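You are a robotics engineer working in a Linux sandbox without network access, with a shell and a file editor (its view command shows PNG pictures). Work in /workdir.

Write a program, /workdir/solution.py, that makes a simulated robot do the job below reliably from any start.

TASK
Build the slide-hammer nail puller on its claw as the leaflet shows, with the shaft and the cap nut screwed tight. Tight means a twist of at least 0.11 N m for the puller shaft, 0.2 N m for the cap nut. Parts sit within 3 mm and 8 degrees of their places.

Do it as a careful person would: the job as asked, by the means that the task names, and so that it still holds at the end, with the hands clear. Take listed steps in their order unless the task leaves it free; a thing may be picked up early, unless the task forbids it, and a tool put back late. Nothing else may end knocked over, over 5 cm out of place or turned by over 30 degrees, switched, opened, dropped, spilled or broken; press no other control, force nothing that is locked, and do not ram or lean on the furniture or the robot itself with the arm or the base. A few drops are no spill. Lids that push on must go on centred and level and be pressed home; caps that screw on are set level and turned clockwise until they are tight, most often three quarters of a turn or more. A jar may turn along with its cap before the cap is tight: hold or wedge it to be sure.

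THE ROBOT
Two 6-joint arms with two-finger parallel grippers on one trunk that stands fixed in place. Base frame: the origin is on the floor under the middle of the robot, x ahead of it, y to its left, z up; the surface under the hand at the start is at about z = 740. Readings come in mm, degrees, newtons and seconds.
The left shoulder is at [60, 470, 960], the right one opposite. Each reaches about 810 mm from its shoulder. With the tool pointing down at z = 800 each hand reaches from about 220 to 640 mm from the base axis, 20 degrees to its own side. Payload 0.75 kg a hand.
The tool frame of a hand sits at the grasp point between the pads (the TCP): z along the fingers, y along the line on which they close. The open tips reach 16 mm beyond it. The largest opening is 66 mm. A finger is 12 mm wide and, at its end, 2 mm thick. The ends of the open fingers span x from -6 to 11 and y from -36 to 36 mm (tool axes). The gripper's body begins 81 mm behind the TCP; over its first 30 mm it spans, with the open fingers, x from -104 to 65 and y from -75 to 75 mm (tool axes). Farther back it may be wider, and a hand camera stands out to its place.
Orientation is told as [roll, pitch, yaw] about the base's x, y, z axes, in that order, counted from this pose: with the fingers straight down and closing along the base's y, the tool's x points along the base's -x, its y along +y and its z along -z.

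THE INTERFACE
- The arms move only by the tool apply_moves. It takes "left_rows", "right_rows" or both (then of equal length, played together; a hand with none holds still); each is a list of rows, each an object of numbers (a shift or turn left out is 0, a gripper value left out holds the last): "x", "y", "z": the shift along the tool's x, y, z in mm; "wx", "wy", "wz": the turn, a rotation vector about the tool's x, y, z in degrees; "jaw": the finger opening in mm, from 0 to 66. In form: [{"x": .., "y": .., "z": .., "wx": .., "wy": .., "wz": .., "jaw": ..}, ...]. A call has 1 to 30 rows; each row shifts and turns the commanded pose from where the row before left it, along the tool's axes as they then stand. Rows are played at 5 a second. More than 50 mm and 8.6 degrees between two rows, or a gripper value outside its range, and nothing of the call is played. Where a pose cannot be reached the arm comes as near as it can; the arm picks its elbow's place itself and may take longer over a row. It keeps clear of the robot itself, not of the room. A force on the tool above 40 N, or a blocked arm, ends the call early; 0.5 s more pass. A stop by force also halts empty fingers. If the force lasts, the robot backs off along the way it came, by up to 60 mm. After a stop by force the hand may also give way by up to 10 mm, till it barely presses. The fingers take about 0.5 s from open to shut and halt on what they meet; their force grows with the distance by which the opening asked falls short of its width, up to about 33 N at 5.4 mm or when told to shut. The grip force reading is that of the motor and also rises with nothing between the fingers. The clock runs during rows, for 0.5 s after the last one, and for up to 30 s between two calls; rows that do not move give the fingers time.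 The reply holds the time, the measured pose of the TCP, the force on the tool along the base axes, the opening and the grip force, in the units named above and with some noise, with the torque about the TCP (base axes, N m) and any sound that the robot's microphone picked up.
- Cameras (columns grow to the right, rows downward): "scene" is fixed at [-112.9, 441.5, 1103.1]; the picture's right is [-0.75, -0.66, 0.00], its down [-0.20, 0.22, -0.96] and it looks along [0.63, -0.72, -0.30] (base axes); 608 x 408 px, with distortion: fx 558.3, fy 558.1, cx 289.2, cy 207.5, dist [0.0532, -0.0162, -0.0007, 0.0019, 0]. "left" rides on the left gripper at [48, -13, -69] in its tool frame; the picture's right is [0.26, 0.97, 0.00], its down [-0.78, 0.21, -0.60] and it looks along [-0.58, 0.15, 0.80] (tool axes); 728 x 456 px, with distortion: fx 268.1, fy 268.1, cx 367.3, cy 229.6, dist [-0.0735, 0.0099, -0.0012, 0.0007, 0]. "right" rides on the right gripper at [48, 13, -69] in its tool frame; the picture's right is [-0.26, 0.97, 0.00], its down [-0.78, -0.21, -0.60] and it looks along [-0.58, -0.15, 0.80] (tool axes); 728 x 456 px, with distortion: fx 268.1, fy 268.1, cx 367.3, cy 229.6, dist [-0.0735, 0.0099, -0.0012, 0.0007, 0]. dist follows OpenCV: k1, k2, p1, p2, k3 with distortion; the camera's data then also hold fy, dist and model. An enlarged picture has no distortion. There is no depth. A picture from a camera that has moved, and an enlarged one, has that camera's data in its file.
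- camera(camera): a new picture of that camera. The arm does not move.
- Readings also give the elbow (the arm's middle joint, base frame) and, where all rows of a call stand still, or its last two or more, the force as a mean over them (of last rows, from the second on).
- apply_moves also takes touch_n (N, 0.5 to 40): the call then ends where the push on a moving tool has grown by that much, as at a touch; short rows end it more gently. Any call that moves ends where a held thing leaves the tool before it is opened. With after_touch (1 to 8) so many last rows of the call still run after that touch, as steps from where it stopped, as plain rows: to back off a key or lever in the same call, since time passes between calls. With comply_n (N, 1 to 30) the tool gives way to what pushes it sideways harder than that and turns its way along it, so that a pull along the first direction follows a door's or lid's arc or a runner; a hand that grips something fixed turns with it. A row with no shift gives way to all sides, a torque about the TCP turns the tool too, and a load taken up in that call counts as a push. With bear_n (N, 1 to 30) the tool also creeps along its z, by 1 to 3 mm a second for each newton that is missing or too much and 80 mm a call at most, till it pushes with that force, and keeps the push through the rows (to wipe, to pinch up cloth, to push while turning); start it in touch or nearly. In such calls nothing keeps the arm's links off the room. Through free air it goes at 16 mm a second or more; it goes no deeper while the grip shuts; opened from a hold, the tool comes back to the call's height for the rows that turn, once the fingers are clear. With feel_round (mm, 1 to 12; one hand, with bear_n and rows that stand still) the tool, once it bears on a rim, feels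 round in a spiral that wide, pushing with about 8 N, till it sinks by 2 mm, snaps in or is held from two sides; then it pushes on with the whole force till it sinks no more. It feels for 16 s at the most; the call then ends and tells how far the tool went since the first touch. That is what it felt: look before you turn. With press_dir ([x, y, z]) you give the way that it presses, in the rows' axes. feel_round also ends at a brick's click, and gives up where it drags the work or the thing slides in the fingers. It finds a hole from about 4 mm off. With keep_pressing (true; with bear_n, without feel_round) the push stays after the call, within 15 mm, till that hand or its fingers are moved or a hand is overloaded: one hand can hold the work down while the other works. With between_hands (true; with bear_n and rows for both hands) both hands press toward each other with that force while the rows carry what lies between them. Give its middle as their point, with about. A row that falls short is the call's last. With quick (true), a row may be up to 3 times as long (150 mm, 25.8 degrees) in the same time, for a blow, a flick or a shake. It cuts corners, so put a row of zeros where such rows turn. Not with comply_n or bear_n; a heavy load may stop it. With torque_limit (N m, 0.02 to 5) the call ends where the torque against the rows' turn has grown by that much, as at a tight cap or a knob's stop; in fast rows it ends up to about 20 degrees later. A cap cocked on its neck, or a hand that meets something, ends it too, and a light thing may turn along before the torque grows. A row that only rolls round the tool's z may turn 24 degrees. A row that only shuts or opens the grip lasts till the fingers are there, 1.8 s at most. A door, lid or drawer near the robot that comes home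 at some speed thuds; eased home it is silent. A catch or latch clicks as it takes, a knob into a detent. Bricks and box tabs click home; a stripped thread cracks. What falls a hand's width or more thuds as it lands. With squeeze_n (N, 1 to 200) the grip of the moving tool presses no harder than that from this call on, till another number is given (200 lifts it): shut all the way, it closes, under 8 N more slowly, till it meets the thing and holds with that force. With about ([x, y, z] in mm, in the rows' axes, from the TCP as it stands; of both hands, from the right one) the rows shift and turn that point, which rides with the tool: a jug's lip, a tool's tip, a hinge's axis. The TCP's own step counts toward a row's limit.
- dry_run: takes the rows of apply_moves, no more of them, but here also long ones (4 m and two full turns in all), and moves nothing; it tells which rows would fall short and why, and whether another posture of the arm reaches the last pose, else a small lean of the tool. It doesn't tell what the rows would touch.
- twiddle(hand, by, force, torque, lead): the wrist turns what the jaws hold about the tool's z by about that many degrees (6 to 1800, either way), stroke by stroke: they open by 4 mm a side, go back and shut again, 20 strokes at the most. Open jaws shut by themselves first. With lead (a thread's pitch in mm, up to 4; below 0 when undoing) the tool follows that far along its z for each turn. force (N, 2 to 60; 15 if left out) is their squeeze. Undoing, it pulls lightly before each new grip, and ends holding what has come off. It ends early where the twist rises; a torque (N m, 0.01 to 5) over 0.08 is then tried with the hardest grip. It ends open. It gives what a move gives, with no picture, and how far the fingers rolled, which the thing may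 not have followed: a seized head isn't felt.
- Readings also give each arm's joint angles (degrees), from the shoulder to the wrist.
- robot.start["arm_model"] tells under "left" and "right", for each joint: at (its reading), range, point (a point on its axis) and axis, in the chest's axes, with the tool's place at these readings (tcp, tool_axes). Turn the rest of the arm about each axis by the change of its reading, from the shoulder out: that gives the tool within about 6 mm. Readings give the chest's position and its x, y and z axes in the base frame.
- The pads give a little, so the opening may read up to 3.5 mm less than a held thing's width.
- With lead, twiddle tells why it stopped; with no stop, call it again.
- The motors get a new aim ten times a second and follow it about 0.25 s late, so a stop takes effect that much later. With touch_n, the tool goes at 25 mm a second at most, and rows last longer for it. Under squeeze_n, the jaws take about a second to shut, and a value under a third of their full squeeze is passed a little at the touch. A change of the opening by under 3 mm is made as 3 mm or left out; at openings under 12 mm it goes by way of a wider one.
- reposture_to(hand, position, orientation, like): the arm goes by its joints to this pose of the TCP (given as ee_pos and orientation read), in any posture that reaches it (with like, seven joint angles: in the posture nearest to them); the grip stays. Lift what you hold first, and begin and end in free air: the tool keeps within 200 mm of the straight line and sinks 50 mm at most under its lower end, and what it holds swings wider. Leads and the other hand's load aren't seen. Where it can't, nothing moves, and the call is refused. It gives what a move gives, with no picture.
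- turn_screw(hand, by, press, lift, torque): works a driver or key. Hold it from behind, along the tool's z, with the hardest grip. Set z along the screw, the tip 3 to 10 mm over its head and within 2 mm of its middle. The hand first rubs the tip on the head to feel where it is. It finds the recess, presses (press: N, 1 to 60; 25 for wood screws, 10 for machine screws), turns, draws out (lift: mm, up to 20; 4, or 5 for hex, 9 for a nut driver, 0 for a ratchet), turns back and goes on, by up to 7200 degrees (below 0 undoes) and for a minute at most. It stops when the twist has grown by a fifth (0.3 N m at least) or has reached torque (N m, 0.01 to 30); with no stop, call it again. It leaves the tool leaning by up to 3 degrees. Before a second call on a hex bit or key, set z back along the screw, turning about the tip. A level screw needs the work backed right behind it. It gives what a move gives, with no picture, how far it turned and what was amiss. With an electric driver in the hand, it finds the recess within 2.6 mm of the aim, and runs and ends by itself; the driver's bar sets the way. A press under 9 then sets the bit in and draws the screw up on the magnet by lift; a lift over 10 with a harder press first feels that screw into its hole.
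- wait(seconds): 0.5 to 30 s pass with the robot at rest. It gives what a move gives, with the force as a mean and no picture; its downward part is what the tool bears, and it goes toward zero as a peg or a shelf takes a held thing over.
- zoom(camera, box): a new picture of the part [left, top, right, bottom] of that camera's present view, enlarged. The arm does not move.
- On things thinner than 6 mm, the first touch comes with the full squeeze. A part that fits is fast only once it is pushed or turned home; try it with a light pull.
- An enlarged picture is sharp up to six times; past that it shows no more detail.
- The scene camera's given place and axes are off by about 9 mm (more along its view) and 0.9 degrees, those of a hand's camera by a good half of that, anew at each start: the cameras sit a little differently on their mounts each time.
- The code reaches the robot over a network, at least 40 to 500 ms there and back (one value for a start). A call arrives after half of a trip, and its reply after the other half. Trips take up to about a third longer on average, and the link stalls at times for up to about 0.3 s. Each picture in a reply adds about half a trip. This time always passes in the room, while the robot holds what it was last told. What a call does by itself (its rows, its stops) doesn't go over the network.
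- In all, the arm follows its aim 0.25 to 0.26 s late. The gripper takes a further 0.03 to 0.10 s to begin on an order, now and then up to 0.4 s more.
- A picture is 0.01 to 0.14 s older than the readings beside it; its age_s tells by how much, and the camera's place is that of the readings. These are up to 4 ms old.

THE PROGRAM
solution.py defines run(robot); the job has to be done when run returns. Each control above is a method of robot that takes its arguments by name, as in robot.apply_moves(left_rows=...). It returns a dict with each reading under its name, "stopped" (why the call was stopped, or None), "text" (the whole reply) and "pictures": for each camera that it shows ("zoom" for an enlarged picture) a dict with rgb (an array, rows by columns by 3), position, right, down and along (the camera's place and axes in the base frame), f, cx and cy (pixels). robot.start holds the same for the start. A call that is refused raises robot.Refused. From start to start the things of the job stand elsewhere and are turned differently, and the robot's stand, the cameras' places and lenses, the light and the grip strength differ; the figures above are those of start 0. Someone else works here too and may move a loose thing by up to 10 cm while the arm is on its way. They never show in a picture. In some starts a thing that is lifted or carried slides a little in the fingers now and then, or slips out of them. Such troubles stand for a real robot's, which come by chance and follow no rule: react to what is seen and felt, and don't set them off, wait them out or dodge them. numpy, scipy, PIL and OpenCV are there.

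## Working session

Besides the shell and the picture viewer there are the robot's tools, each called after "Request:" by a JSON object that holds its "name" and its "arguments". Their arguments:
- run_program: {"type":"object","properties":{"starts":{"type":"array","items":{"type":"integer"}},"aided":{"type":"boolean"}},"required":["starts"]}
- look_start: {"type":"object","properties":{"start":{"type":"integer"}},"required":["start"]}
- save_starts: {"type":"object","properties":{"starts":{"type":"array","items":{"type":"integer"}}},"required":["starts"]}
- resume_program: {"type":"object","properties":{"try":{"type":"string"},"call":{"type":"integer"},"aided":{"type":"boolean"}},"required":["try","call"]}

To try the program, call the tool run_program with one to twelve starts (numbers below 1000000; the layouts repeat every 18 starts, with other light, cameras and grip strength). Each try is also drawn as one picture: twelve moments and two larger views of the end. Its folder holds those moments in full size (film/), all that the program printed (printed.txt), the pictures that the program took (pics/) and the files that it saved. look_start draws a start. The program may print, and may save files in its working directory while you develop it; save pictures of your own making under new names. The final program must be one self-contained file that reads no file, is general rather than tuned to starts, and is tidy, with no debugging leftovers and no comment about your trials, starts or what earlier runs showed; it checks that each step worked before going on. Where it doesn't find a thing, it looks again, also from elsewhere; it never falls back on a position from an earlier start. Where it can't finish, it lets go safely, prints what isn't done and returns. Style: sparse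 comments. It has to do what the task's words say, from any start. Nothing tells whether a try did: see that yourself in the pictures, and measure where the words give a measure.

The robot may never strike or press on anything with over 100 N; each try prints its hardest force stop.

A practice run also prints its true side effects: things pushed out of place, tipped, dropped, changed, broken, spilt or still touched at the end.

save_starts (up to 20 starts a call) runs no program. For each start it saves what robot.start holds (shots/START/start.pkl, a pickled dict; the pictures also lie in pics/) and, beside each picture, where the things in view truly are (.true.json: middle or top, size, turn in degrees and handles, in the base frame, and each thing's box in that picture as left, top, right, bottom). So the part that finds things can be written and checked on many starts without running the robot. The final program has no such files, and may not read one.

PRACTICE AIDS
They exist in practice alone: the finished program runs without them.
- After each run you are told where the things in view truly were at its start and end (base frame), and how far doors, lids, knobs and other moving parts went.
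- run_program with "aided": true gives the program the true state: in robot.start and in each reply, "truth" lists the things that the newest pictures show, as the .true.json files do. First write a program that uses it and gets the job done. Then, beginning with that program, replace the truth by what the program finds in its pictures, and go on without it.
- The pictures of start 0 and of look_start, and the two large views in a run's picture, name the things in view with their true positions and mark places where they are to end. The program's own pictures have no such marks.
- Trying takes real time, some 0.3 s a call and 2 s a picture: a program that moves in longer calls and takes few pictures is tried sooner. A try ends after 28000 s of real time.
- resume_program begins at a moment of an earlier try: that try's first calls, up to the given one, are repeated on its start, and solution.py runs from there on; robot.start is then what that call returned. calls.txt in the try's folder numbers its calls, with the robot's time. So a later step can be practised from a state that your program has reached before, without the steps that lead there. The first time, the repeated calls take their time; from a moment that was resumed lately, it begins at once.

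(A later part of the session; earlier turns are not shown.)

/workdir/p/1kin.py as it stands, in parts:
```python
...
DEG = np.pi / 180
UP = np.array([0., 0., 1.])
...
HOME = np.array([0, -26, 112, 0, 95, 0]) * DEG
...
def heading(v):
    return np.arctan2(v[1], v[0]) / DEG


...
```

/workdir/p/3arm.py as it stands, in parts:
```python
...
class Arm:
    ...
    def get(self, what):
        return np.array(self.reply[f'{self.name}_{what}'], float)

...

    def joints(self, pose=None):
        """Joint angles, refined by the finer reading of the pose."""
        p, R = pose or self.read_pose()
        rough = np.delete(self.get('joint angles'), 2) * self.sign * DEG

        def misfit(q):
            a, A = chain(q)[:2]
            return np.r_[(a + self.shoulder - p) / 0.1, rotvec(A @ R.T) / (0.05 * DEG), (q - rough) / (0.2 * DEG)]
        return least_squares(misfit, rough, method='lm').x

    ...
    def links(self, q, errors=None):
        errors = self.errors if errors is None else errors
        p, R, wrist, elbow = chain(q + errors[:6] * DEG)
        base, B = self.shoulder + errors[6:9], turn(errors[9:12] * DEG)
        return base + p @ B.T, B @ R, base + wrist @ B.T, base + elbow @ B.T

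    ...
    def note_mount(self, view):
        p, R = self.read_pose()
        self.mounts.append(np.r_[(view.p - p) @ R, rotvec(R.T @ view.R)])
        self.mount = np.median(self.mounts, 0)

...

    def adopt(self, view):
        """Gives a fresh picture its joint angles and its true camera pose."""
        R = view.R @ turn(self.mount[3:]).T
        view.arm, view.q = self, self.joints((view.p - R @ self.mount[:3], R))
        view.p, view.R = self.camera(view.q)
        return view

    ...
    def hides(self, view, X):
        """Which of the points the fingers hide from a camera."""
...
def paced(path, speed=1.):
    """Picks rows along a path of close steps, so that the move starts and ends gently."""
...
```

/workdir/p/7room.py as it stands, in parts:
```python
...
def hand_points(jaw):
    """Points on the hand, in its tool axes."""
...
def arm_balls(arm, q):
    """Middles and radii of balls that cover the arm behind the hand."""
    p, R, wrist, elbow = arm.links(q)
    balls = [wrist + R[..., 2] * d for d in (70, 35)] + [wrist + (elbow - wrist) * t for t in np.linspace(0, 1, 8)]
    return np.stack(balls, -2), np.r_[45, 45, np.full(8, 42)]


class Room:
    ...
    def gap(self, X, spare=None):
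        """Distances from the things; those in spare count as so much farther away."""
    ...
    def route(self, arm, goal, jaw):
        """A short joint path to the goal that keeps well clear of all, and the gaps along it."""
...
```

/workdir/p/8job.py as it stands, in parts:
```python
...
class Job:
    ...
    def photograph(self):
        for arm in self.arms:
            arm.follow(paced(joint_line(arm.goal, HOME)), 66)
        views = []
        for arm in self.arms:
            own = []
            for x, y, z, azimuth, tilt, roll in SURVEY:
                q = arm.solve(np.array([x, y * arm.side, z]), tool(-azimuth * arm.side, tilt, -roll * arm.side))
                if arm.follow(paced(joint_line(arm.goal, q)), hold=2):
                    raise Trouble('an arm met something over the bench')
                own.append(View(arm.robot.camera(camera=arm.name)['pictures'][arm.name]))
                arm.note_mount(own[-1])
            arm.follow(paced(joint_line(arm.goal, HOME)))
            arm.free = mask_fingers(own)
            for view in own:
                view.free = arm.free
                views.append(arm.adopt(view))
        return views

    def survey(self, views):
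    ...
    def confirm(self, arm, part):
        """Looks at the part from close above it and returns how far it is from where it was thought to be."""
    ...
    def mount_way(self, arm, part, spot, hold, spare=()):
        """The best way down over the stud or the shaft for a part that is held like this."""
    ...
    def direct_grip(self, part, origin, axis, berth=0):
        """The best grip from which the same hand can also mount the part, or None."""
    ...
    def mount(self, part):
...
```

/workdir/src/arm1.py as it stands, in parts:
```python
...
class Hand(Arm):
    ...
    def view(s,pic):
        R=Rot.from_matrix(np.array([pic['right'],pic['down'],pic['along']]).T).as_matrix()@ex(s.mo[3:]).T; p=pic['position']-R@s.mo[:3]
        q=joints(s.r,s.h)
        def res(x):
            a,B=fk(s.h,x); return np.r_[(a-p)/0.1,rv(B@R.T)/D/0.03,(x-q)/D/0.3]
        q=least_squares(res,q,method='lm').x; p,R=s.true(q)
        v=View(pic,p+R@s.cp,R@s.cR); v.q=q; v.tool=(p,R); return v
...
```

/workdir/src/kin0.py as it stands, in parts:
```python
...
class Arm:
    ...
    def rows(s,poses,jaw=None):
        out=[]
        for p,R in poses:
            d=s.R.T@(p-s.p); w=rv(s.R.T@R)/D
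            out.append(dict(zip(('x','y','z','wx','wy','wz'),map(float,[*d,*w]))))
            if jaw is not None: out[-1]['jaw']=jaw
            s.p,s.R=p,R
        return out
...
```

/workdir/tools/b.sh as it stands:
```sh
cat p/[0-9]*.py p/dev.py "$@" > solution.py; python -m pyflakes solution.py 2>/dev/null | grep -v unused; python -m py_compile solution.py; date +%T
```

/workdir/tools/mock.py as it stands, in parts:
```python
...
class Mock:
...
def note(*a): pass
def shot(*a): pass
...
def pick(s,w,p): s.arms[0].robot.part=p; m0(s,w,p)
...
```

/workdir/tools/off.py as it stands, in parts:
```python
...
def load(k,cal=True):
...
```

Request:
{"name": "run_program", "arguments": {"starts": [0,15,3,11], "aided": true}}

```text
start 0: the program ran to its end; ended at 86 s after 48 calls; force stops 0; side effects: none; picture: runs/015_start0/film.png
truly, at the start (base frame, mm): anvil ring middle [377.0, -218.0, 744.0], turned -48.0 degrees; rubber buffer middle [576.0, -166.0, 745.0], turned 172.0 degrees; sliding weight middle [591.0, -274.0, 769.0], turned -4.0 degrees; stop collar middle [591.0, -56.0, 746.0], turned -120.0 degrees; brass ferrule middle [364.0, -285.0, 744.0], turned -63.0 degrees; leather grip middle [341.0, 50.0, 749.0], turned -34.0 degrees; white spacer middle [429.0, -294.0, 744.0], turned 81.0 degrees; leather grip middle [487.0, -355.0, 749.0], turned -12.0 degrees; brass ferrule middle [489.0, -289.0, 744.0], turned 21.0 degrees; puller shaft middle [286.0, -161.0, 760.0], turned 180.0 degrees; cap nut middle [343.0, -17.0, 750.0], turned 81.0 degrees; tote end middle [410.0, -477.0, 827.0], turned -90.0 degrees; puller claw middle [450.0, -131.0, 765.0], turned -90.0 degrees; wax middle [315.0, 175.0, 749.0], turned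 -78.0 degrees; pins middle [405.0, 175.0, 749.0], turned -95.0 degrees; tote end middle [410.0, -519.0, 827.0], turned -90.0 degrees
truly, at the end (base frame, mm): anvil ring middle [377.0, -218.0, 744.0], turned -48.0 degrees; rubber buffer middle [576.0, -166.0, 745.0], turned 172.0 degrees; sliding weight middle [591.0, -274.0, 769.0], turned -4.0 degrees; stop collar middle [591.0, -56.0, 746.0], turned -120.0 degrees; brass ferrule middle [364.0, -285.0, 744.0], turned -63.0 degrees; leather grip middle [341.0, 50.0, 749.0], turned -34.0 degrees; white spacer middle [429.0, -294.0, 744.0], turned 81.0 degrees; leather grip middle [487.0, -355.0, 749.0], turned -12.0 degrees; brass ferrule middle [489.0, -289.0, 744.0], turned 21.0 degrees; puller shaft middle [286.0, -161.0, 760.0], turned 180.0 degrees; cap nut middle [343.0, -17.0, 750.0], turned 81.0 degrees; tote end middle [410.0, -477.0, 827.0], turned -90.0 degrees; tote end middle [410.0, -519.0, 827.0], turned -90.0 degrees; cross divider middle [410.0, -561.0, 770.0], turned -90.0 degrees; cross divider middle [410.0, -603.0, 770.0], turned -90.0 degrees; blue card box middle [419.0, 380.0, 741.0], turned -90.0 degrees
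truly, parts that move: blue card box left front ear turns from 90 (shut) to 0 (open) degrees: -0 at the start, -0 to -0 on the way, -0 at the end; blue card box inner wall turns from 90 (shut) to 0 (open) degrees: 0 at the start, 0 to 0 on the way, 0 at the end; blue card box wall top turns from 90 (shut) to 0 (open) degrees: -0 at the start, -0 to -0 on the way, -0 at the end; blue card box front wall turns from 90 (shut) to 0 (open) degrees: -0 at the start, -0 to -0 on the way, -0 at the end; blue card box right front ear turns from 90 (shut) to 0 (open) degrees: -0 at the start, -0 to -0 on the way, -0 at the end; blue card box right back ear turns from 90 (shut) to 0 (open) degrees: 0 at the start, 0 to 0 on the way, 0 at the end; blue card box back wall turns from 90 (shut) to 0 (open) degrees: -0 at the start, -0 to -0 on the way, -0 at the end; blue card box right side turns from 90 (shut) to 0 (open) degrees: 0 at the start, 0 to 0 on the way, 0 at the end
EXC

start 15: the program ran to its end; ended at 86 s after 48 calls; force stops 0; side effects: none; picture: runs/015_start15/film.png
truly, at the start (base frame, mm): anvil ring middle [439.0, 15.0, 744.0], turned -80.0 degrees; rubber buffer middle [499.0, -99.0, 745.0], turned 156.0 degrees; sliding weight middle [642.0, 89.0, 769.0], turned -8.0 degrees; stop collar middle [356.0, 204.0, 746.0], turned -68.0 degrees; brass ferrule middle [441.0, -133.0, 744.0], turned -146.0 degrees; leather grip middle [569.0, 188.0, 749.0], turned -88.0 degrees; white spacer middle [438.0, 68.0, 744.0], turned 55.0 degrees; leather grip middle [505.0, 107.0, 749.0], turned 35.0 degrees; brass ferrule middle [569.0, -192.0, 744.0], turned -61.0 degrees; puller shaft middle [386.0, -11.0, 760.0], turned 180.0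 degrees; cap nut middle [478.0, 171.0, 750.0], turned 87.0 degrees; tote end middle [510.0, -327.0, 827.0], turned -90.0 degrees; puller claw middle [550.0, 19.0, 765.0], turned -90.0 degrees; tote end middle [510.0, -369.0, 827.0], turned -90.0 degrees; wax middle [415.0, 325.0, 749.0], turned -78.0 degrees; cross divider middle [510.0, -411.0, 770.0], turned -90.0 degrees
truly, at the end (base frame, mm): anvil ring middle [439.0, 15.0, 744.0], turned -80.0 degrees; rubber buffer middle [499.0, -99.0, 745.0], turned 156.0 degrees; sliding weight middle [642.0, 89.0, 769.0], turned -8.0 degrees; stop collar middle [356.0, 204.0, 746.0], turned -68.0 degrees; brass ferrule middle [441.0, -133.0, 744.0], turned -146.0 degrees; leather grip middle [569.0, 188.0, 749.0], turned -88.0 degrees; white spacer middle [438.0, 68.0, 744.0], turned 55.0 degrees; leather grip middle [505.0, 107.0, 749.0], turned 35.0 degrees; brass ferrule middle [569.0, -192.0, 744.0], turned -61.0 degrees; puller shaft middle [386.0, -11.0, 760.0], turned 180.0 degrees; cap nut middle [478.0, 171.0, 750.0], turned 87.0 degrees; blue card box inner wall middle [372.0, 530.0, 741.0], turned to 0.0 degrees (shut 90.0, open 0.0); blue card box wall top middle [399.0, 530.0, 741.0], turned to -0.0 degrees (shut 90.0, open 0.0); tote end middle [510.0, -369.0, 827.0], turned -90.0 degrees; blue card box right front ear middle [424.0, 419.0, 741.0], turned to -0.0 degrees (shut 90.0, open 0.0); blue card box front wall middle [426.0, 530.0, 741.0], turned to -0.0 degrees (shut 90.0, open 0.0)
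truly, parts that move: blue card box inner wall turns from 90 (shut) to 0 (open) degrees: 0 at the start, 0 to 0 on the way, 0 at the end; blue card box wall top turns from 90 (shut) to 0 (open) degrees: -0 at the start, -0 to -0 on the way, -0 at the end; blue card box right front ear turns from 90 (shut) to 0 (open) degrees: -0 at the start, -0 to -0 on the way, -0 at the end; blue card box front wall turns from 90 (shut) to 0 (open) degrees: -0 at the start, -0 to -0 on the way, -0 at the end; blue card box right side turns from 90 (shut) to 0 (open) degrees: 0 at the start, 0 to 0 on the way, 0 at the end
EXC

start 3: the program ran to its end; ended at 86 s after 48 calls; force stops 0; side effects: none; picture: runs/015_start3/film.png
truly, at the start (base frame, mm): anvil ring middle [348.0, -203.0, 744.0], turned -141.0 degrees; rubber buffer middle [415.0, -226.0, 745.0], turned -145.0 degrees; sliding weight middle [552.0, -125.0, 769.0], turned 16.0 degrees; stop collar middle [295.0, 152.0, 746.0], turned -28.0 degrees; brass ferrule middle [493.0, -229.0, 744.0], turned 82.0 degrees; leather grip middle [466.0, 18.0, 749.0], turned -124.0 degrees; white spacer middle [322.0, -263.0, 744.0], turned 14.0 degrees; leather grip middle [437.0, -290.0, 749.0], turned 112.0 degrees; brass ferrule middle [491.0, -281.0, 744.0], turned 82.0 degrees; puller shaft middle [286.0, -111.0, 760.0], turned 180.0 degrees; cap nut middle [284.0, 42.0, 750.0], turned 44.0 degrees; tote end middle [410.0, -427.0, 827.0], turned -90.0 degrees; tote end middle [410.0, -469.0, 827.0], turned -90.0 degrees; cross divider middle [410.0, -511.0, 770.0], turned -90.0 degrees; puller claw middle [450.0, -81.0, 765.0], turned -90.0 degrees; cross divider middle [410.0, -553.0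, 770.0], turned -90.0 degrees
truly, at the end (base frame, mm): anvil ring middle [348.0, -203.0, 744.0], turned -141.0 degrees; rubber buffer middle [415.0, -226.0, 745.0], turned -145.0 degrees; sliding weight middle [552.0, -125.0, 769.0], turned 16.0 degrees; stop collar middle [295.0, 152.0, 746.0], turned -28.0 degrees; brass ferrule middle [493.0, -229.0, 744.0], turned 82.0 degrees; leather grip middle [466.0, 18.0, 749.0], turned -124.0 degrees; white spacer middle [322.0, -263.0, 744.0], turned 14.0 degrees; leather grip middle [437.0, -290.0, 749.0], turned 112.0 degrees; brass ferrule middle [491.0, -281.0, 744.0], turned 82.0 degrees; puller shaft middle [286.0, -111.0, 760.0], turned 180.0 degrees; cap nut middle [284.0, 42.0, 750.0], turned 44.0 degrees; tote end middle [410.0, -469.0, 827.0], turned -90.0 degrees; tote end middle [410.0, -427.0, 827.0], turned -90.0 degrees; cross divider middle [410.0, -511.0, 770.0], turned -90.0 degrees; blue card box inner wall middle [272.0, 430.0, 741.0], turned to 0.0 degrees (shut 90.0, open 0.0); blue card box wall top middle [299.0, 430.0, 741.0], turned to -0.0 degrees (shut 90.0, open 0.0)
truly, parts that move: blue card box inner wall turns from 90 (shut) to 0 (open) degrees: 0 at the start, 0 to 0 on the way, 0 at the end; blue card box wall top turns from 90 (shut) to 0 (open) degrees: -0 at the start, -0 to -0 on the way, -0 at the end; blue card box right front ear turns from 90 (shut) to 0 (open) degrees: -0 at the start, -0 to -0 on the way, -0 at the end; blue card box front wall turns from 90 (shut) to 0 (open) degrees: -0 at the start, -0 to -0 on the way, -0 at the end; blue card box right back ear turns from 90 (shut) to 0 (open) degrees: 0 at the start, 0 to 0 on the way, 0 at the end; blue card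 box right side turns from 90 (shut) to 0 (open) degrees: 0 at the start, 0 to 0 on the way, 0 at the end; blue card box right lid wing turns from 90 (shut) to 0 (open) degrees: 0 at the start, 0 to 0 on the way, 0 at the end; blue card box back wall turns from 90 (shut) to 0 (open) degrees: -0 at the start, -0 to -0 on the way, -0 at the end
EXC

start 11: the program ran to its end; ended at 85 s after 48 calls; force stops 0; side effects: none; picture: runs/015_start11/film.png
truly, at the start (base frame, mm): anvil ring middle [445.0, -271.0, 744.0], turned 60.0 degrees; rubber buffer middle [529.0, 3.0, 745.0], turned 9.0 degrees; sliding weight middle [421.0, -201.0, 769.0], turned -72.0 degrees; stop collar middle [497.0, 117.0, 746.0], turned 27.0 degrees; brass ferrule middle [560.0, -87.0, 744.0], turned -92.0 degrees; leather grip middle [537.0, 56.0, 749.0], turned -7.0 degrees; white spacer middle [451.0, 59.0, 744.0], turned 170.0 degrees; leather grip middle [552.0, -155.0, 749.0], turned -23.0 degrees; puller shaft middle [286.0, -111.0, 760.0], turned 180.0 degrees; cap nut middle [331.0, 23.0, 750.0], turned 173.0 degrees; tote end middle [410.0, -427.0, 827.0], turned -90.0 degrees; tote end middle [410.0, -469.0, 827.0], turned -90.0 degrees; wax middle [315.0, 225.0, 749.0], turned -78.0 degrees; pins middle [405.0, 225.0, 749.0], turned -95.0 degrees; brads middle [495.0, 220.0, 749.0], turned -81.0 degrees; puller claw middle [450.0, -81.0, 765.0], turned -90.0 degrees
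truly, at the end (base frame, mm): anvil ring middle [445.0, -271.0, 744.0], turned 60.0 degrees; rubber buffer middle [529.0, 3.0, 745.0], turned 9.0 degrees; sliding weight middle [421.0, -201.0, 769.0], turned -72.0 degrees; stop collar middle [497.0, 117.0, 746.0], turned 27.0 degrees; brass ferrule middle [560.0, -87.0, 744.0], turned -92.0 degrees; leather grip middle [537.0, 56.0, 749.0], turned -7.0 degrees; white spacer middle [451.0, 59.0, 744.0], turned 170.0 degrees; leather grip middle [552.0, -155.0, 749.0], turned -23.0 degrees; brass ferrule middle [238.0, -169.0, 744.0], turned 26.0 degrees; puller shaft middle [286.0, -111.0, 760.0], turned 180.0 degrees; cap nut middle [331.0, 23.0, 750.0], turned 173.0 degrees; tote end middle [410.0, -469.0, 827.0], turned -90.0 degrees; tote end middle [410.0, -427.0, 827.0], turned -90.0 degrees; cross divider middle [410.0, -511.0, 770.0], turned -90.0 degrees; cross divider middle [410.0, -553.0, 770.0], turned -90.0 degrees; blue card box middle [419.0, 430.0, 741.0], turned -90.0 degrees
truly, parts that move: blue card box inner wall turns from 90 (shut) to 0 (open) degrees: 0 at the start, 0 to 0 on the way, 0 at the end; blue card box wall top turns from 90 (shut) to 0 (open) degrees: -0 at the start, -0 to -0 on the way, -0 at the end; blue card box front wall turns from 90 (shut) to 0 (open) degrees: -0 at the start, -0 to -0 on the way, -0 at the end; blue card box right front ear turns from 90 (shut) to 0 (open) degrees: -0 at the start, -0 to -0 on the way, -0 at the end; blue card box right back ear turns from 90 (shut) to 0 (open) degrees: 0 at the start, 0 to 0 on the way, 0 at the end; blue card box right side turns from 90 (shut) to 0 (open) degrees: 0 at the start, 0 to 0 on the way, 0 at the end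; blue card box right lid wing turns from 90 (shut) to 0 (open) degrees: 0 at the start, 0 to 0 on the way, 0 at the end; blue card box back wall turns from 90 (shut) to 0 (open) degrees: -0 at the start, -0 to -0 on the way, -0 at the end
EXC
```

```bash
cd /workdir; tail -8 runs/015_start0/log.txt
```

```text
  File "solution.py", line 1418, in run
    self.survey(self.photograph())
    ~~~~~~~~~~~^^^^^^^^^^^^^^^^^^^
  File "solution.py", line 1013, in survey
    raise Trouble('the claw or the parts were not found')
<run_path>.Trouble: the claw or the parts were not found

86 END
```

```bash
cd /workdir; python - <<'E'
s=open('p/3arm.py').read()
s=s.replace('''    def joints(self, pose=None):''','''    def joints(self, pose=None, rough=None):''').replace('''        rough = np.delete(self.get('joint angles'), 2) * self.sign * DEG
''','''        if rough is None:
            rough = np.delete(self.get('joint angles'), 2) * self.sign * DEG
''').replace('def adopt(self, view):','def adopt(self, view, rough=None):').replace("self.joints((view.p - R @ self.mount[:3], R))","self.joints((view.p - R @ self.mount[:3], R), rough)")
open('p/3arm.py','w').write(s)
s=open('p/8job.py').read()
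s=s.replace('''                arm.note_mount(own[-1])
''','''                own[-1].q = arm.q
                arm.note_mount(own[-1])
''').replace("arm.adopt(view))","arm.adopt(view, view.q))")
open('p/8job.py','w').write(s)
E
cat > /tmp/t.py <<'E'
# replay check of photograph()/confirm()/hides()/shot() with a kinematic fake
exec(open('/workdir/tools/off.py').read())
import os; os.chdir('/tmp')
start,out=pickle.load(open(sorted(glob.glob('/workdir/runs/*_start0/survey.pkl'))[-1],'rb'))
class R:
    i=0
    def apply_moves(s,**k): return out[min(s.i,21)][1]
    def camera(s,camera): s.i=min(s.i+1,22); return {'pictures':{camera:out[s.i-1][2]}}
    def zoom(s,camera,box): print(box); return {'pictures':{'zoom':out[21][2]}}
r=R(); r.start=start; j=Job(r); JOB.append(j); j.survey(j.photograph()); a=j.arms[1]
for p in (j.parts[5],j.shaft):
    try: j.confirm(a,p)
    except Trouble as t: print(t)
note('x',a,p)
E
python /tmp/t.py 2>&1 | tail -8 | cut -c1-250; sh tools/b.sh
```

```text
spots [('anvil r', [379.0, -220.0], 0.82), ('anvil r', [431.0, -296.0], 0.74), ('rubber ', [578.0, -170.0], 0.83), ('rubber ', [346.0, -21.0], 0.65), ('sliding', [593.0, -277.0], 0.81), ('stop co', [594.0, -60.0], 0.84), ('brass f', [491.0, -292.0], 
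level [ 1.9  0.2 -0.2] [-0.2  0.  -0.5  0.2 -0.2  0.2  0.9  0.1  0.2 -0.7  0.2 -0.2]
spots [('anvil r', [379.0, -220.0], 0.82), ('anvil r', [431.0, -296.0], 0.74), ('anvil r', [504.0, 594.0], 0.61), ('rubber ', [578.0, -170.0], 0.85), ('rubber ', [346.0, -20.0], 0.64), ('sliding', [592.0, -277.0], 0.81), ('stop co', [594.0, -60.0], 0
lying [(0.4, [289.0, -273.0, 760.0], 90), (0.51, [290.0, -45.0, 760.0], -90), (0.09, [202.0, 55.0, 760.0], 95), (0.08, [189.0, 290.0, 760.0], -87), (0.36, [292.0, -276.0, 748.0], 90), (0.45, [292.0, -48.0, 748.0], -91), (0.09, [200.0, 87.0, 748.0], 9
[324, 9, 391, 51]
confirm 0 brass ferrule share 0.6660081564855759 moved [-1.2 -0.5 -0. ] lean [-0.  0. -0.]
confirm 1 puller shaft share 0.4052465932981774 moved [-0.6 -3.7  0. ] lean [-0.1  0.   0. ]
x puller shaft right F [1.2 2.  1.7] T [-0.04, 0.08, -0.04] o 66.1  []
07:33:20
```

Request:
{"name": "run_program", "arguments": {"starts": [0,15,3], "aided": true}}

```text
start 0: the program ran to its end; ended at 1284 s after 741 calls; force stops 0; side effects: none; picture: runs/016_start0/film.png
truly, at the start (base frame, mm): anvil ring middle [377.0, -218.0, 744.0], turned -48.0 degrees; rubber buffer middle [576.0, -166.0, 745.0], turned 172.0 degrees; sliding weight middle [591.0, -274.0, 769.0], turned -4.0 degrees; stop collar middle [591.0, -56.0, 746.0], turned -120.0 degrees; brass ferrule middle [364.0, -285.0, 744.0], turned -63.0 degrees; leather grip middle [341.0, 50.0, 749.0], turned -34.0 degrees; white spacer middle [429.0, -294.0, 744.0], turned 81.0 degrees; leather grip middle [487.0, -355.0, 749.0], turned -12.0 degrees; brass ferrule middle [489.0, -289.0, 744.0], turned 21.0 degrees; puller shaft middle [286.0, -161.0, 760.0], turned 180.0 degrees; cap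 nut middle [343.0, -17.0, 750.0], turned 81.0 degrees; tote end middle [410.0, -477.0, 827.0], turned -90.0 degrees; puller claw middle [450.0, -131.0, 765.0], turned -90.0 degrees; wax middle [315.0, 175.0, 749.0], turned -78.0 degrees; pins middle [405.0, 175.0, 749.0], turned -95.0 degrees; tote end middle [410.0, -519.0, 827.0], turned -90.0 degrees
truly, at the end (base frame, mm): anvil ring middle [450.0, -145.0, 796.0], turned 75.0 degrees; rubber buffer middle [450.0, -145.0, 806.0], turned 135.0 degrees; sliding weight middle [450.0, -146.0, 840.0], turned -69.0 degrees; stop collar middle [450.0, -145.0, 921.0], turned -163.0 degrees; brass ferrule middle [450.0, -145.0, 986.0], turned 101.0 degrees; leather grip middle [450.0, -145.0, 972.0], turned -83.0 degrees; white spacer middle [450.0, -145.0, 959.0], turned -64.0 degrees; leather grip middle [450.0, -145.0, 945.0], turned 170.0 degrees; brass ferrule middle [450.0, -145.0, 931.0], turned -163.0 degrees; puller shaft middle [450.0, -145.0, 886.0], turned 22.0 degrees; cap nut middle [450.0, -145.0, 1001.0], turned 61.0 degrees; tote end middle [410.0, -477.0, 827.0], turned -90.0 degrees; tote end middle [410.0, -519.0, 827.0], turned -90.0 degrees; cross divider middle [410.0, -561.0, 770.0], turned -90.0 degrees; cross divider middle [410.0, -603.0, 770.0], turned -90.0 degrees; blue card box middle [419.0, 380.0, 741.0], turned -90.0 degrees
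truly, parts that move: blue card box left front ear turns from 90 (shut) to 0 (open) degrees: -0 at the start, -0 to -0 on the way, -0 at the end; blue card box inner wall turns from 90 (shut) to 0 (open) degrees: 0 at the start, 0 to 0 on the way, 0 at the end; blue card box wall top turns from 90 (shut) to 0 (open) degrees: -0 at the start, -0 to -0 on the way, -0 at the end; blue card box front wall turns from 90 (shut) to 0 (open) degrees: -0 at the start, -0 to -0 on the way, -0 at the end; blue card box right front ear turns from 90 (shut) to 0 (open) degrees: -0 at the start, -0 to -0 on the way, -0 at the end; blue card box right back ear turns from 90 (shut) to 0 (open) degrees: 0 at the start, 0 to 0 on the way, 0 at the end; blue card box back wall turns from 90 (shut) to 0 (open) degrees: -0 at the start, -0 to -0 on the way, -0 at the end; blue card box right side turns from 90 (shut) to 0 (open) degrees: 0 at the start, 0 to 0 on the way, 0 at the end

start 15: the program ran to its end; ended at 619 s after 361 calls; force stops 2, the hardest at 40 N; side effects: np weight is still touched; np weight does not stay where it was left; picture: runs/016_start15/film.png
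truly, at the start (base frame, mm): anvil ring middle [439.0, 15.0, 744.0], turned -80.0 degrees; rubber buffer middle [499.0, -99.0, 745.0], turned 156.0 degrees; sliding weight middle [642.0, 89.0, 769.0], turned -8.0 degrees; stop collar middle [356.0, 204.0, 746.0], turned -68.0 degrees; brass ferrule middle [441.0, -133.0, 744.0], turned -146.0 degrees; leather grip middle [569.0, 188.0, 749.0], turned -88.0 degrees; white spacer middle [438.0, 68.0, 744.0], turned 55.0 degrees; leather grip middle [505.0, 107.0, 749.0], turned 35.0 degrees; brass ferrule middle [569.0, -192.0, 744.0], turned -61.0 degrees; puller shaft middle [386.0, -11.0, 760.0], turned 180.0 degrees; cap nut middle [478.0, 171.0, 750.0], turned 87.0 degrees; tote end middle [510.0, -327.0, 827.0], turned -90.0 degrees; puller claw middle [550.0, 19.0, 765.0], turned -90.0 degrees; tote end middle [510.0, -369.0, 827.0], turned -90.0 degrees; wax middle [415.0, 325.0, 749.0], turned -78.0 degrees; cross divider middle [510.0, -411.0, 770.0], turned -90.0 degrees
truly, at the end (base frame, mm): anvil ring middle [551.0, 0.0, 797.0], turned -56.0 degrees; rubber buffer middle [551.0, 0.0, 806.0], turned 122.0 degrees; sliding weight middle [598.0, 75.0, 818.0], turned -1.0 degrees; stop collar middle [356.0, 204.0, 746.0], turned -68.0 degrees; brass ferrule middle [441.0, -133.0, 744.0], turned -146.0 degrees; leather grip middle [569.0, 188.0, 749.0], turned -88.0 degrees; white spacer middle [648.0, 236.0, 744.0], turned -177.0 degrees; leather grip middle [505.0, 107.0, 749.0], turned 35.0 degrees; brass ferrule middle [569.0, -192.0, 744.0], turned -61.0 degrees; puller shaft middle [550.0, 0.0, 886.0], turned 41.0 degrees; cap nut middle [478.0, 171.0, 750.0], turned 87.0 degrees; puller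 claw middle [550.0, 19.0, 765.0], turned -90.0 degrees; nail puller leaflet middle [802.0, 72.0, 873.0], turned -97.0 degrees; brads middle [595.0, 320.0, 749.0], turned -81.0 degrees; pins middle [505.0, 325.0, 749.0], turned -95.0 degrees; wax middle [415.0, 325.0, 749.0], turned -78.0 degrees
truly, parts that move: blue card box inner wall turns from 90 (shut) to 0 (open) degrees: 0 at the start, 0 to 0 on the way, 0 at the end; blue card box wall top turns from 90 (shut) to 0 (open) degrees: -0 at the start, -0 to -0 on the way, -0 at the end; blue card box right front ear turns from 90 (shut) to 0 (open) degrees: -0 at the start, -0 to -0 on the way, -0 at the end; blue card box front wall turns from 90 (shut) to 0 (open) degrees: -0 at the start, -0 to -0 on the way, -0 at the end; blue card box right side turns from 90 (shut) to 0 (open) degrees: 0 at the start, 0 to 0 on the way, 0 at the end; blue card box right back ear turns from 90 (shut) to 0 (open) degrees: 0 at the start, 0 to 0 on the way, 0 at the end; blue card box right lid wing turns from 90 (shut) to 0 (open) degrees: 0 at the start, 0 to 0 on the way, 0 at the end

start 3: the program ran to its end; ended at 1160 s after 689 calls; force stops 0; side effects: none; picture: runs/016_start3/film.png
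truly, at the start (base frame, mm): anvil ring middle [348.0, -203.0, 744.0], turned -141.0 degrees; rubber buffer middle [415.0, -226.0, 745.0], turned -145.0 degrees; sliding weight middle [552.0, -125.0, 769.0], turned 16.0 degrees; stop collar middle [295.0, 152.0, 746.0], turned -28.0 degrees; brass ferrule middle [493.0, -229.0, 744.0], turned 82.0 degrees; leather grip middle [466.0, 18.0, 749.0], turned -124.0 degrees; white spacer middle [322.0, -263.0, 744.0], turned 14.0 degrees; leather grip middle [437.0, -290.0, 749.0], turned 112.0 degrees; brass ferrule middle [491.0, -281.0, 744.0], turned 82.0 degrees; puller shaft middle [286.0, -111.0, 760.0], turned 180.0 degrees; cap nut middle [284.0, 42.0, 750.0], turned 44.0 degrees; tote end middle [410.0, -427.0, 827.0], turned -90.0 degrees; tote end middle [410.0, -469.0, 827.0], turned -90.0 degrees; cross divider middle [410.0, -511.0, 770.0], turned -90.0 degrees; puller claw middle [450.0, -81.0, 765.0], turned -90.0 degrees; cross divider middle [410.0, -553.0, 770.0], turned -90.0 degrees
truly, at the end (base frame, mm): anvil ring middle [450.0, -95.0, 796.0], turned 164.0 degrees; rubber buffer middle [450.0, -96.0, 806.0], turned -129.0 degrees; sliding weight middle [450.0, -96.0, 840.0], turned -39.0 degrees; stop collar middle [450.0, -95.0, 921.0], turned -70.0 degrees; brass ferrule middle [450.0, -95.0, 986.0], turned -51.0 degrees; leather grip middle [450.0, -95.0, 945.0], turned -102.0 degrees; white spacer middle [450.0, -95.0, 959.0], turned 164.0 degrees; leather grip middle [450.0, -95.0, 972.0], turned -92.0 degrees; brass ferrule middle [450.0, -96.0, 931.0], turned -30.0 degrees; puller shaft middle [450.0, -95.0, 886.0], turned 32.0 degrees; cap nut middle [450.0, -95.0, 1001.0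], turned 64.0 degrees; tote end middle [410.0, -469.0, 827.0], turned -90.0 degrees; tote end middle [410.0, -427.0, 827.0], turned -90.0 degrees; blue card box inner wall middle [272.0, 430.0, 741.0], turned to 0.0 degrees (shut 90.0, open 0.0); cross divider middle [410.0, -511.0, 770.0], turned -90.0 degrees; blue card box wall top middle [299.0, 430.0, 741.0], turned to -0.0 degrees (shut 90.0, open 0.0)
truly, parts that move: blue card box inner wall turns from 90 (shut) to 0 (open) degrees: 0 at the start, 0 to 0 on the way, 0 at the end; blue card box wall top turns from 90 (shut) to 0 (open) degrees: -0 at the start, -0 to -0 on the way, -0 at the end; blue card box right front ear turns from 90 (shut) to 0 (open) degrees: -0 at the start, -0 to -0 on the way, -0 at the end; blue card box front wall turns from 90 (shut) to 0 (open) degrees: -0 at the start, -0 to -0 on the way, -0 at the end; blue card box right back ear turns from 90 (shut) to 0 (open) degrees: 0 at the start, 0 to 0 on the way, 0 at the end; blue card box right side turns from 90 (shut) to 0 (open) degrees: 0 at the start, 0 to 0 on the way, 0 at the end; blue card box right lid wing turns from 90 (shut) to 0 (open) degrees: 0 at the start, 0 to 0 on the way, 0 at the end; blue card box back wall turns from 90 (shut) to 0 (open) degrees: -0 at the start, -0 to -0 on the way, -0 at the end
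```

```bash
cd /workdir; grep -v -e ' way ' -e spots -e calibration -e lying -e '^ ' runs/016_start0/log.txt | sed -E 's/  */ /g; s/puller shaf?t?/sh/g; s/ (left|right) F/ F/' | cut -c1-210 | head -52
```

```text
85 level [ 2. 0.1 -0.2] [ 0.1 -0.1 -0.4 0.5 -0.5 0.2 0.6 0.1 0.2 -1.1 0.1 -0.2]
121 confirm 0 rubber buffer share 0.71 moved [-0.1 0.3 0.2] lean [ 0. -0. -0.]
129 picked rubber buffer F [2.1 1.3 3.5] T [0.0, 0.14, -0.02] o 22.8 [('rubber bu', [576.0, -166.0, 745.0], 167.0, 1, [740.0, 750.0])]
145 confirm 1 rubber buffer share 0.68 moved [1.7 1.4 0.4] lean [ 0. -0. -0.]
149 confirm 2 stop collar share 0.57 moved [-0.3 0.3 0.3] lean [-0. 0. -0.]
157 picked stop collar F [-5.8 -6.9 3.2] T [0.05, -0.05, 0.02] o 32.5 [('stop coll', [591.0, -56.0, 746.0], -120.0, 0, [740.0, 752.0])]
177 confirm 3 stop collar share 0.62 moved [ 0.1 -0.3 -0. ] lean [ 0. 0. -0.]
190 confirm 4 sh share 0.45 moved [-1.5 -2.2 0. ] lean [ 0.4 -0. 0. ]
198 picked sh F [ 0.4 -1.2 3.6] T [0.11, 0.02, 0.07] o 10.8 [('puller sh', [285.0, -161.0, 760.0], 180.0, 90, [750.0, 769.0])]
200 mount sh right 32.0 [ 0. 0. 15.] -1 36.0
225 align 5 sh share 0.6 moved [ 2. 1.1 -0. ] lean [ 0.4 0.4 -0. ] post 0.57 [ 0.1 -0.8 0.4]
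237 align 6 sh share 0.63 moved [-0.1 0.9 -0.1] lean [ 0.1 0.3 -0. ] post 0.58 [0.3 1.2 0.4]
243 threaded sh F [-3.8 -3.9 5. ] T [-0.12, 0.19, 0.06] o 11.2 [('puller sh', [451.0, -149.0, 891.0], 22.0, 0, [775.0, 1006.0])]
255 started sh F [ 0.5 -6.5 -0.9] T [0.05, -0.12, 0.05] o 11.2 [('puller sh', [449.0, -150.0, 890.0], -108.0, 1, [775.0, 1006.0])]
265 reach sh -1 55 108.97 -31.03 [-1.3 -1.5 -4.3]
273 stroke 0 [-2.1 1.7 -1.5] [ 0.9 -3.1 -2.4] 11.2 sh F [-1.9 -3.6 1.3] T [-0.04, 0.01, 0.08] o 11.2 [('puller sh', [450.0, -151.0, 890.0], 114.0, 0, [774.0, 1005.0])]
285 stroke 1 [-1.2 1.3 -0.1] [ 0.2 -2.7 -1.1] 10.8 sh F [-2.2 -3.7 0.9] T [0.05, -0.06, 0.11] o 11.2 [('puller sh', [450.0, -151.0, 889.0], -23.0, 0, [774.0, 1005.0])]
296 stroke 2 [-1.7 1.7 -0. ] [ 1. -2.6 -1.2] 10.8 sh F [-2.5 -4.6 1.2] T [0.0, 0.03, 0.09] o 10.8 [('puller sh', [450.0, -151.0, 889.0], -163.0, 0, [773.0, 1004.0])]
308 stroke 3 [-1.1 0.9 0.4] [ 0.1 -1.6 -0.5] 10.8 sh F [-2.2 -4.1 0.4] T [0.08, -0.15, 0.09] o 10.8 [('puller sh', [450.0, -150.0, 888.0], 56.0, 0, [773.0, 1004.0])]
320 stroke 4 [-1.7 1.4 1. ] [ 1.4 -2.5 -0.3] 11.2 sh F [-2.2 -3.3 0.8] T [-0.04, -0.04, 0.08] o 11.2 [('puller sh', [451.0, -151.0, 888.0], -85.0, 0, [772.0, 1003.0])]
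331 stroke 5 [-1.9 1. 1. ] [ 1.6 -2.3 0.1] 11.2 sh F [-2.5 -4.1 1. ] T [-0.06, -0.09, 0.07] o 11.2 [('puller sh', [451.0, -151.0, 887.0], 137.0, 0, [772.0, 1003.0])]
342 stroke 6 [-1.1 0.3 -0.5] [-0.3 -2.1 -1.5] 10.8 sh F [-0.2 -3.6 -0.4] T [0.03, -0.14, 0.07] o 11.2 [('puller sh', [450.0, -151.0, 887.0], 0.0, 0, [771.0, 1002.0])]
354 stroke 7 [-0.9 1. 1.2] [ 0.7 -2. 0.1] 11.2 sh F [-1.8 -3. 1.2] T [0.06, -0.11, 0.11] o 10.8 [('puller sh', [451.0, -151.0, 886.0], -140.0, 0, [771.0, 1002.0])]
366 stroke 8 [-1.9 0.5 0.7] [ 0.8 -1.9 -0.8] 10.8 sh F [-1.9 -2.7 -0.1] T [0.13, -0.05, 0.11] o 10.8 [('puller sh', [451.0, -150.0, 886.0], 79.0, 0, [770.0, 1001.0])]
377 stroke 9 [-1.3 -0.6 0.8] [ 1.9 -3.2 -0.4] 11.2 sh F [-1.8 -4.1 1.2] T [0.07, -0.06, 0.2] o 11.2 [('puller sh', [450.0, -151.0, 886.0], 30.0, 0, [770.0, 1001.0])]
388 stroke 10 [-1. 0.5 0.6] [ 1.2 -2.4 -1.1] 11.2 sh F [-0.8 -3.7 0.1] T [0.05, -0.06, 0.19] o 11.2 [('puller sh', [450.0, -150.0, 886.0], 29.0, 0, [770.0, 1001.0])]
398 reach sh -1 54 108.97 -31.03 [ 1.6 -4.1 1.6]
403 hex [-0.8 0.1 3.4] sh F [3.6 2.4 0. ] T [0.0, 0.13, 0.27] o 17.5 [('puller sh', [450.0, -150.0, 886.0], 24.0, 0, [770.0, 1001.0])]
404 hex [-0.9 0.4 3.3] sh F [ 2.4 -0.6 -1. ] T [0.09, 0.11, 0.41] o 17.8 [('puller sh', [450.0, -150.0, 886.0], 22.0, 0, [770.0, 1001.0])]
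405 hex [-1. 1.2 3.4] sh F [ 2.6 0.8 -1.2] T [-0.02, 0.04, 0.38] o 18.2 [('puller sh', [450.0, -150.0, 886.0], 22.0, 0, [770.0, 1001.0])]
405 hex [-0.8 2. 3.4] sh F [ 4.3 3.5 -2.5] T [0.0, 0.02, 0.32] o 18.5 [('puller sh', [450.0, -150.0, 886.0], 22.0, 0, [770.0, 1001.0])]
416 confirm 7 anvil ring share 0.56 moved [-0.4 -0.7 0.4] lean [-0. 0. -0.]
422 picked anvil ring F [-2.4 0.1 1.8] T [-0.02, 0.03, 0.02] o 28.3 [('anvil rin', [377.0, -218.0, 745.0], -48.0, 0, [740.0, 749.0])]
424 mount anvil ring right 0.0 [ 0. 0. 11. 11. 26.] 1 31.0
426 right arm stopped in row 6 (right hand): the held thing left the tool; the commanded pose is now the measured one
426 TROUBLE anvil ring the anvil ring slipped out of the fingers
440 search 8 anvil ring share 0 moved None lean [ 0. -0. 0.]
445 confirm 9 anvil ring share 0.6 moved [-0. -1.3 0.3] lean [ 0. -0. -0.]
451 picked anvil ring F [ 1.9 -0.3 2.3] T [-0.01, 0.04, 0.05] o 28.7 [('anvil rin', [430.0, -221.0, 745.0], -65.0, 180, [740.0, 749.0])]
453 mount anvil ring right 0.0 [ 0. 0. 11. 11. 26.] 1 31.4
457 right arm stopped in row 17 (right hand): the held thing left the tool; the commanded pose is now the measured one
457 TROUBLE anvil ring the anvil ring slipped out of the fingers
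470 search 10 anvil ring share 0 moved None lean [-0. 0. 0.]
478 confirm 11 anvil ring share 0.57 moved [0.7 0.4 0.3] lean [-0. 0. -0.]
485 picked anvil ring F [ 0.3 -0.2 2.4] T [0.05, 0.06, 0.05] o 28.0 [('anvil rin', [565.0, -388.0, 745.0], 60.0, 1, [740.0, 750.0])]
486 mount anvil ring right 0.0 [ 0. 0. 11. 11. 26.] 1 30.5
501 align 12 anvil ring share 0.6 moved [ 2.3 1. -0.5] lean [-0.1 -0.6 -0. ] post 0.59 [ 0.1 -0.7 -0.8]
508 align 13 anvil ring share 0.61 moved [-0.3 0.1 -0.1] lean [ 0.6 0.3 -0. ] post 0.59 [-0.2 0.3 -0.5]
541 down anvil ring F [-3.7 -3. 3.7] T [-0.06, 0.08, -0.04] o 28.0 [('anvil rin', [451.0, -147.0, 797.0], 76.0, 1, [792.0, 801.0])]
546 seated 14 anvil ring share 0.52 moved None lean [-0. -0.1 -0. ]
546 seated anvil ring 22.96 22.0
557 confirm 15 rubber buffer share 0.7 moved [-0.2 -0. 0.3] lean [ 0. 0. -0.]
```

```bash
cd /workdir; grep -v -e ' way ' -e spots -e calibration -e lying -e '^ ' -e stroke runs/016_start15/log.txt | sed -E 's/  */ /g; s/puller shaf?t?/sh/g; s/ (left|right) F/ F/' | cut -c1-200 | tail -22; tail -16 runs/016_start15/log.txt | head -12 | cut -c1-150
```

```text
495 seated anvil ring 21.96 22.0
506 confirm 10 rubber buffer share 0.69 moved [ 0.1 -0.7 0.4] lean [ 0. 0. -0.]
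514 picked rubber buffer F [2.3 1.4 0.8] T [-0.06, 0.0, -0.07] o 22.8 [('rubber bu', [499.0, -99.0, 745.0], 155.0, 0, [740.0, 750.0])]
516 mount rubber buffer right 72.0 [ -0. -0. -11. -11. -26.] 1 33.5
529 align 11 rubber buffer share 0.56 moved [ 1.1 -0. -0.9] lean [ 5.8 -3.7 -0.4] post 0.62 [-0.5 1. -0.3]
542 align 12 rubber buffer share 0.71 moved [-0.7 0.5 1.6] lean [-5.3 3.4 -0.4] post 0.62 [0.2 0.2 0.3]
584 down rubber buffer F [-6.9 -6.7 6.9] T [-0.01, 0.15, 0.06] o 24.8 [('rubber bu', [551.0, 0.0, 806.0], 122.0, 1, [801.0, 812.0])]
589 seated 13 rubber buffer share 0.56 moved None lean [-0.1 0.3 -0. ]
589 seated rubber buffer 31.37 31.0
599 confirm 14 sliding weight share 0.74 moved [ 1.3 -0.1 -0.3] lean [-0. 0. -0.]
610 picked sliding weight F [-2.9 1.8 3.7] T [0.0, -0.02, 0.01] o 36.8 [('sliding w', [642.0, 89.0, 769.0], -9.0, 0, [740.0, 798.0])]
612 mount sliding weight left 288.0 [ 0. 0. 11. 11. 26.] 1 29.9
614 left arm stopped in row 5 (left hand): the force on the tool passed its limit at 40 N (the readings are from after the stop); the commanded pose is now the measured one
614 OFF left stopped in row 5 (left hand): the force on the tool passed its limit at 40 N (the readings are from after the stop); the commanded pose is now the measured one [ 14. 23.3 -0.8 -30.8 1. 44
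615 left arm stopped in row 5 (left hand): the force on the tool passed its limit at 40 N (the readings are from after the stop); the commanded pose is now the measured one
615 OFF left stopped in row 5 (left hand): the force on the tool passed its limit at 40 N (the readings are from after the stop); the commanded pose is now the measured one [ 12.2 22.9 -0.3 -22.8 1. 3
617 left arm stopped in row 6 (left hand): the arm was blocked; the commanded pose is now the measured one
617 OFF left stopped in row 6 (left hand): the arm was blocked; the commanded pose is now the measured one [ 11. 21.7 -0.2 -17.2 1.6 24.2]
619 left arm stopped in row 6 (left hand): the arm was blocked; the commanded pose is now the measured one
619 OFF left stopped in row 6 (left hand): the arm was blocked; the commanded pose is now the measured one [ 10.5 20.6 0.4 -14.2 1.1 19.6]
619 TROUBLE sliding weight the left arm does not get to its place
619 END
606   way 3.5 [-0.4  1.6  0.6] [0.1 0.8 0.2] [ 7.2 -3.2 -4.6] 58.0
607   way 0.0 [ 1.5 -0.6  3.4] [ 0.4 -0.1 -0.1] [ 1.9 -1.3 -0.3] 58.0
608   way -3.4 [ 0.2 -0.2  1.6] [-0.5  0.2 -0.1] [-0.5  0.9  2.1] 58.0
610 picked sliding weight left F [-2.9  1.8  3.7] T [0.0, -0.02, 0.01] o 36.8  [('sliding w', [642.0, 89.0, 769.0], -9.0, 0, [740.0, 798.0])]
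612   way 65.3 [ -8.1   0.3 -18.4] [-0.6  0.3 -0.1] [ 3.  -2.1 -8.3] 36.8
612 mount sliding weight left 288.0 [ 0.  0. 11. 11. 26.] 1 29.9
614 left arm stopped in row 5 (left hand): the force on the tool passed its limit at 40 N (the readings are from after the stop); the commanded pose i
614 OFF left stopped in row 5 (left hand): the force on the tool passed its limit at 40 N (the readings are from after the stop); the commanded pose i
615 left arm stopped in row 5 (left hand): the force on the tool passed its limit at 40 N (the readings are from after the stop); the commanded pose i
615 OFF left stopped in row 5 (left hand): the force on the tool passed its limit at 40 N (the readings are from after the stop); the commanded pose i
617 left arm stopped in row 6 (left hand): the arm was blocked; the commanded pose is now the measured one
617 OFF left stopped in row 6 (left hand): the arm was blocked; the commanded pose is now the measured one [ 11.   21.7  -0.2 -17.2   1.6  24.2]
```

```bash
cd /workdir; ls runs/016_start15/film | tr '\n' ' '; tail -12 runs/016_start15/calls.txt | cut -c1-200; python - <<'E'
import cv2
im=cv2.imread('/workdir/runs/016_start15/film.png'); print(im.shape); h=im.shape[0]; cv2.imwrite('/tmp/a.png',im[int(h*.55):])
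E
```

```text
00_0s.png 01_26s.png 02_54s.png 03_78s.png 04_136s.png 05_173s.png 06_221s.png 07_274s.png 08_342s.png 09_423s.png 10_528s.png 11_619s.png 350 603.1 s apply_moves
351 604.2 s apply_moves
352 605.2 s apply_moves
353 606.3 s apply_moves
354 607.3 s apply_moves
355 608.4 s apply_moves
356 610.2 s apply_moves
357 612.4 s apply_moves
358 614.0 s apply_moves
359 615.6 s apply_moves
360 617.4 s apply_moves
361 619.1 s apply_moves
(1000, 1280, 3)
```

View /tmp/a.png

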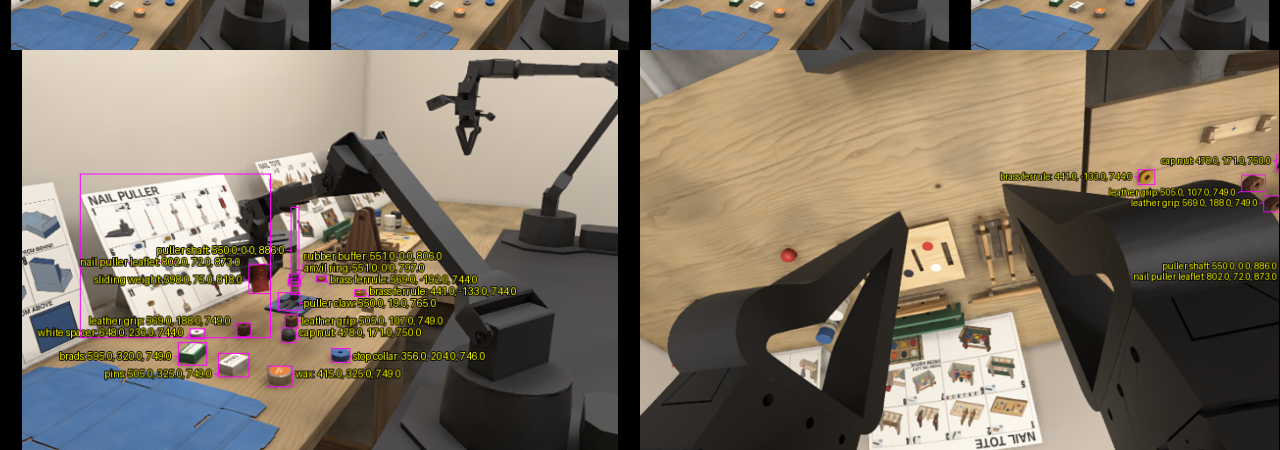

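```bash
cd /workdir; cat > /tmp/t.py <<'E'
import sys; sys.argv=['',]
exec(open('/workdir/tools/mock.py').read())
arms,views=load(15); rb=Mock(arms[0].robot.start); j=Job(rb); j.arms=arms; calibrate=lambda *a:arms[0].X
for a in arms: a.robot=rb; a.reply=dict(a.reply); a.goal=a.q=HOME.copy()
j.survey(views); j.shaft.origin,j.shaft.axis=j.stud.origin,UP; P=j.parts[3]; a=arms[0]
for p in j.parts[1:3]: p.origin=None
w=j.direct_grip(P,P.origin,UP,10); print(w.azimuth,w.swings,w.bend); rb.part=P; j.pick(w,P)
m=j.mount_way(a,P,P.spot,P.hold); g=m.joints(m.marks[-1]); path,gaps=j.room.route(a,g,a.jaw); rows=paced(path, np.clip(ndimage.minimum_filter(gaps, 5) / 32, 0.3, 1))
print('goal',g/DEG); stop=g+np.array([14,23.3,-.8,-30.8,1,44])*DEG
for q in list(rows[:8])+[stop]:
    p,R=a.links(q)[:2]; X=p+hand_points(37)@R.T; b,r=arm_balls(a,q); gg=j.room.gap(X); print(q/DEG,p,round(heading(R[:,2])),gg.min().round(),hand_points(37)[gg.argmin()],X[gg.argmin()],(j.room.gap(b)-r).min().round())
X=arms[0].X; Q=X[(X[:,0]>700)&(abs(X[:,1])<300)&(X[:,2]>755)]; print(np.percentile(Q[:,1],[0,2,98,100]))
print(j.room.heights[88:113:2,90:145:4].astype(int)-740)
E
python /tmp/t.py
```

```text
304.0 [ -0. -12. -12.] 1
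 | slidi l 50goal [-44.1  35.8  48.1  -1.   45.9   4. ]
[-26.2  57.   48.6 -44.5  43.9  67.4] [636.9  89.  862. ] -67 45.0 [ -4.   54.5 -45. ] [674.9 139.4 894.2] 96.0
[-28.1  53.4  48.  -37.8  44.7  57.5] [630.9  78.1 898.4] -65 63.0 [-43. -75. -74.] [552.5  69.6 980.4] 119.0
[-30.   49.8  47.3 -31.2  45.5  47.7] [624.4  69.4 935.1] -61 52.0 [-43. -75. -74.] [ 547.    55.5 1017.4] 106.0
[-31.8  46.4  46.6 -24.8  46.2  38.1] [617.4  62.9 972.2] -58 47.0 [-18.  -44.5 -28. ] [ 575.5   46.  1004.5] 191.0
[-33.6  43.   46.  -18.6  47.   28.9] [ 609.9   58.5 1009.4] -53 48.0 [  5.  -35.5 -12. ] [ 574.1   47.2 1013.7] 220.0
[-35.3  39.7  45.4 -12.6  47.7  19.9] [ 601.8   56.2 1046.7] -49 56.0 [ 13.  -27.5   2. ] [ 576.4   43.5 1035.5] 237.0
[-37.8  37.3  45.5  -7.2  47.8  12.2] [ 587.8   46.3 1071.7] -46 63.0 [  8.7 -20.5  16. ] [ 577.6   27.3 1054.8] 244.0
[-42.   36.3  47.2  -3.   46.6   6.7] [ 561.4   18.4 1071.7] -46 54.0 [  8.7 -18.5  16. ] [ 552.7    0.8 1054.7] 258.0
[-30.1  59.1  47.3 -31.8  46.9  48. ] [607.1  74.1 823.1] -70 47.0 [-43. -75. -74.] [543.6  54.5 915.5] 100.0
[-141.6 -112.4  266.9  275.7]
[[  0   0   0   0   0   0   0   0   0   0   0   0   0   0]
 [  0   0   0   0   0   0   0   0   0   0   0   0   0   0]
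 [  0   0   0   0   0   0   0   0   0   0   0   0   0   0]
 [100  15   0   0   0   0   0   0   0   0   0   0   0   0]
 [ 29  24  19  15  15   0   0   0   0   0   0   0   0   0]
 [ 49  44  39  34  29  24  19  15  15  15   0   0   0   0]
 [ 69  64  59  54  49  44  39  34  29  24  19  15  60  40]
 [ 90  85  80  74  69  64  59  54  49  44  39  34  29  60]
 [110 105 100  95  90  85  80  75  70  65  59  54  49  44]
 [130 125 120 115 110 105 100  95  90  85  80  75  70  65]
 [150 145 140 135 130 125 120 115 110 105 100  95  90  85]
 [171 166 161 155 150 145 140 135 130 125 120 115 110 105]
 [191 186 181 176 171 166 161 156 151 145 140 135 130 125]]
```

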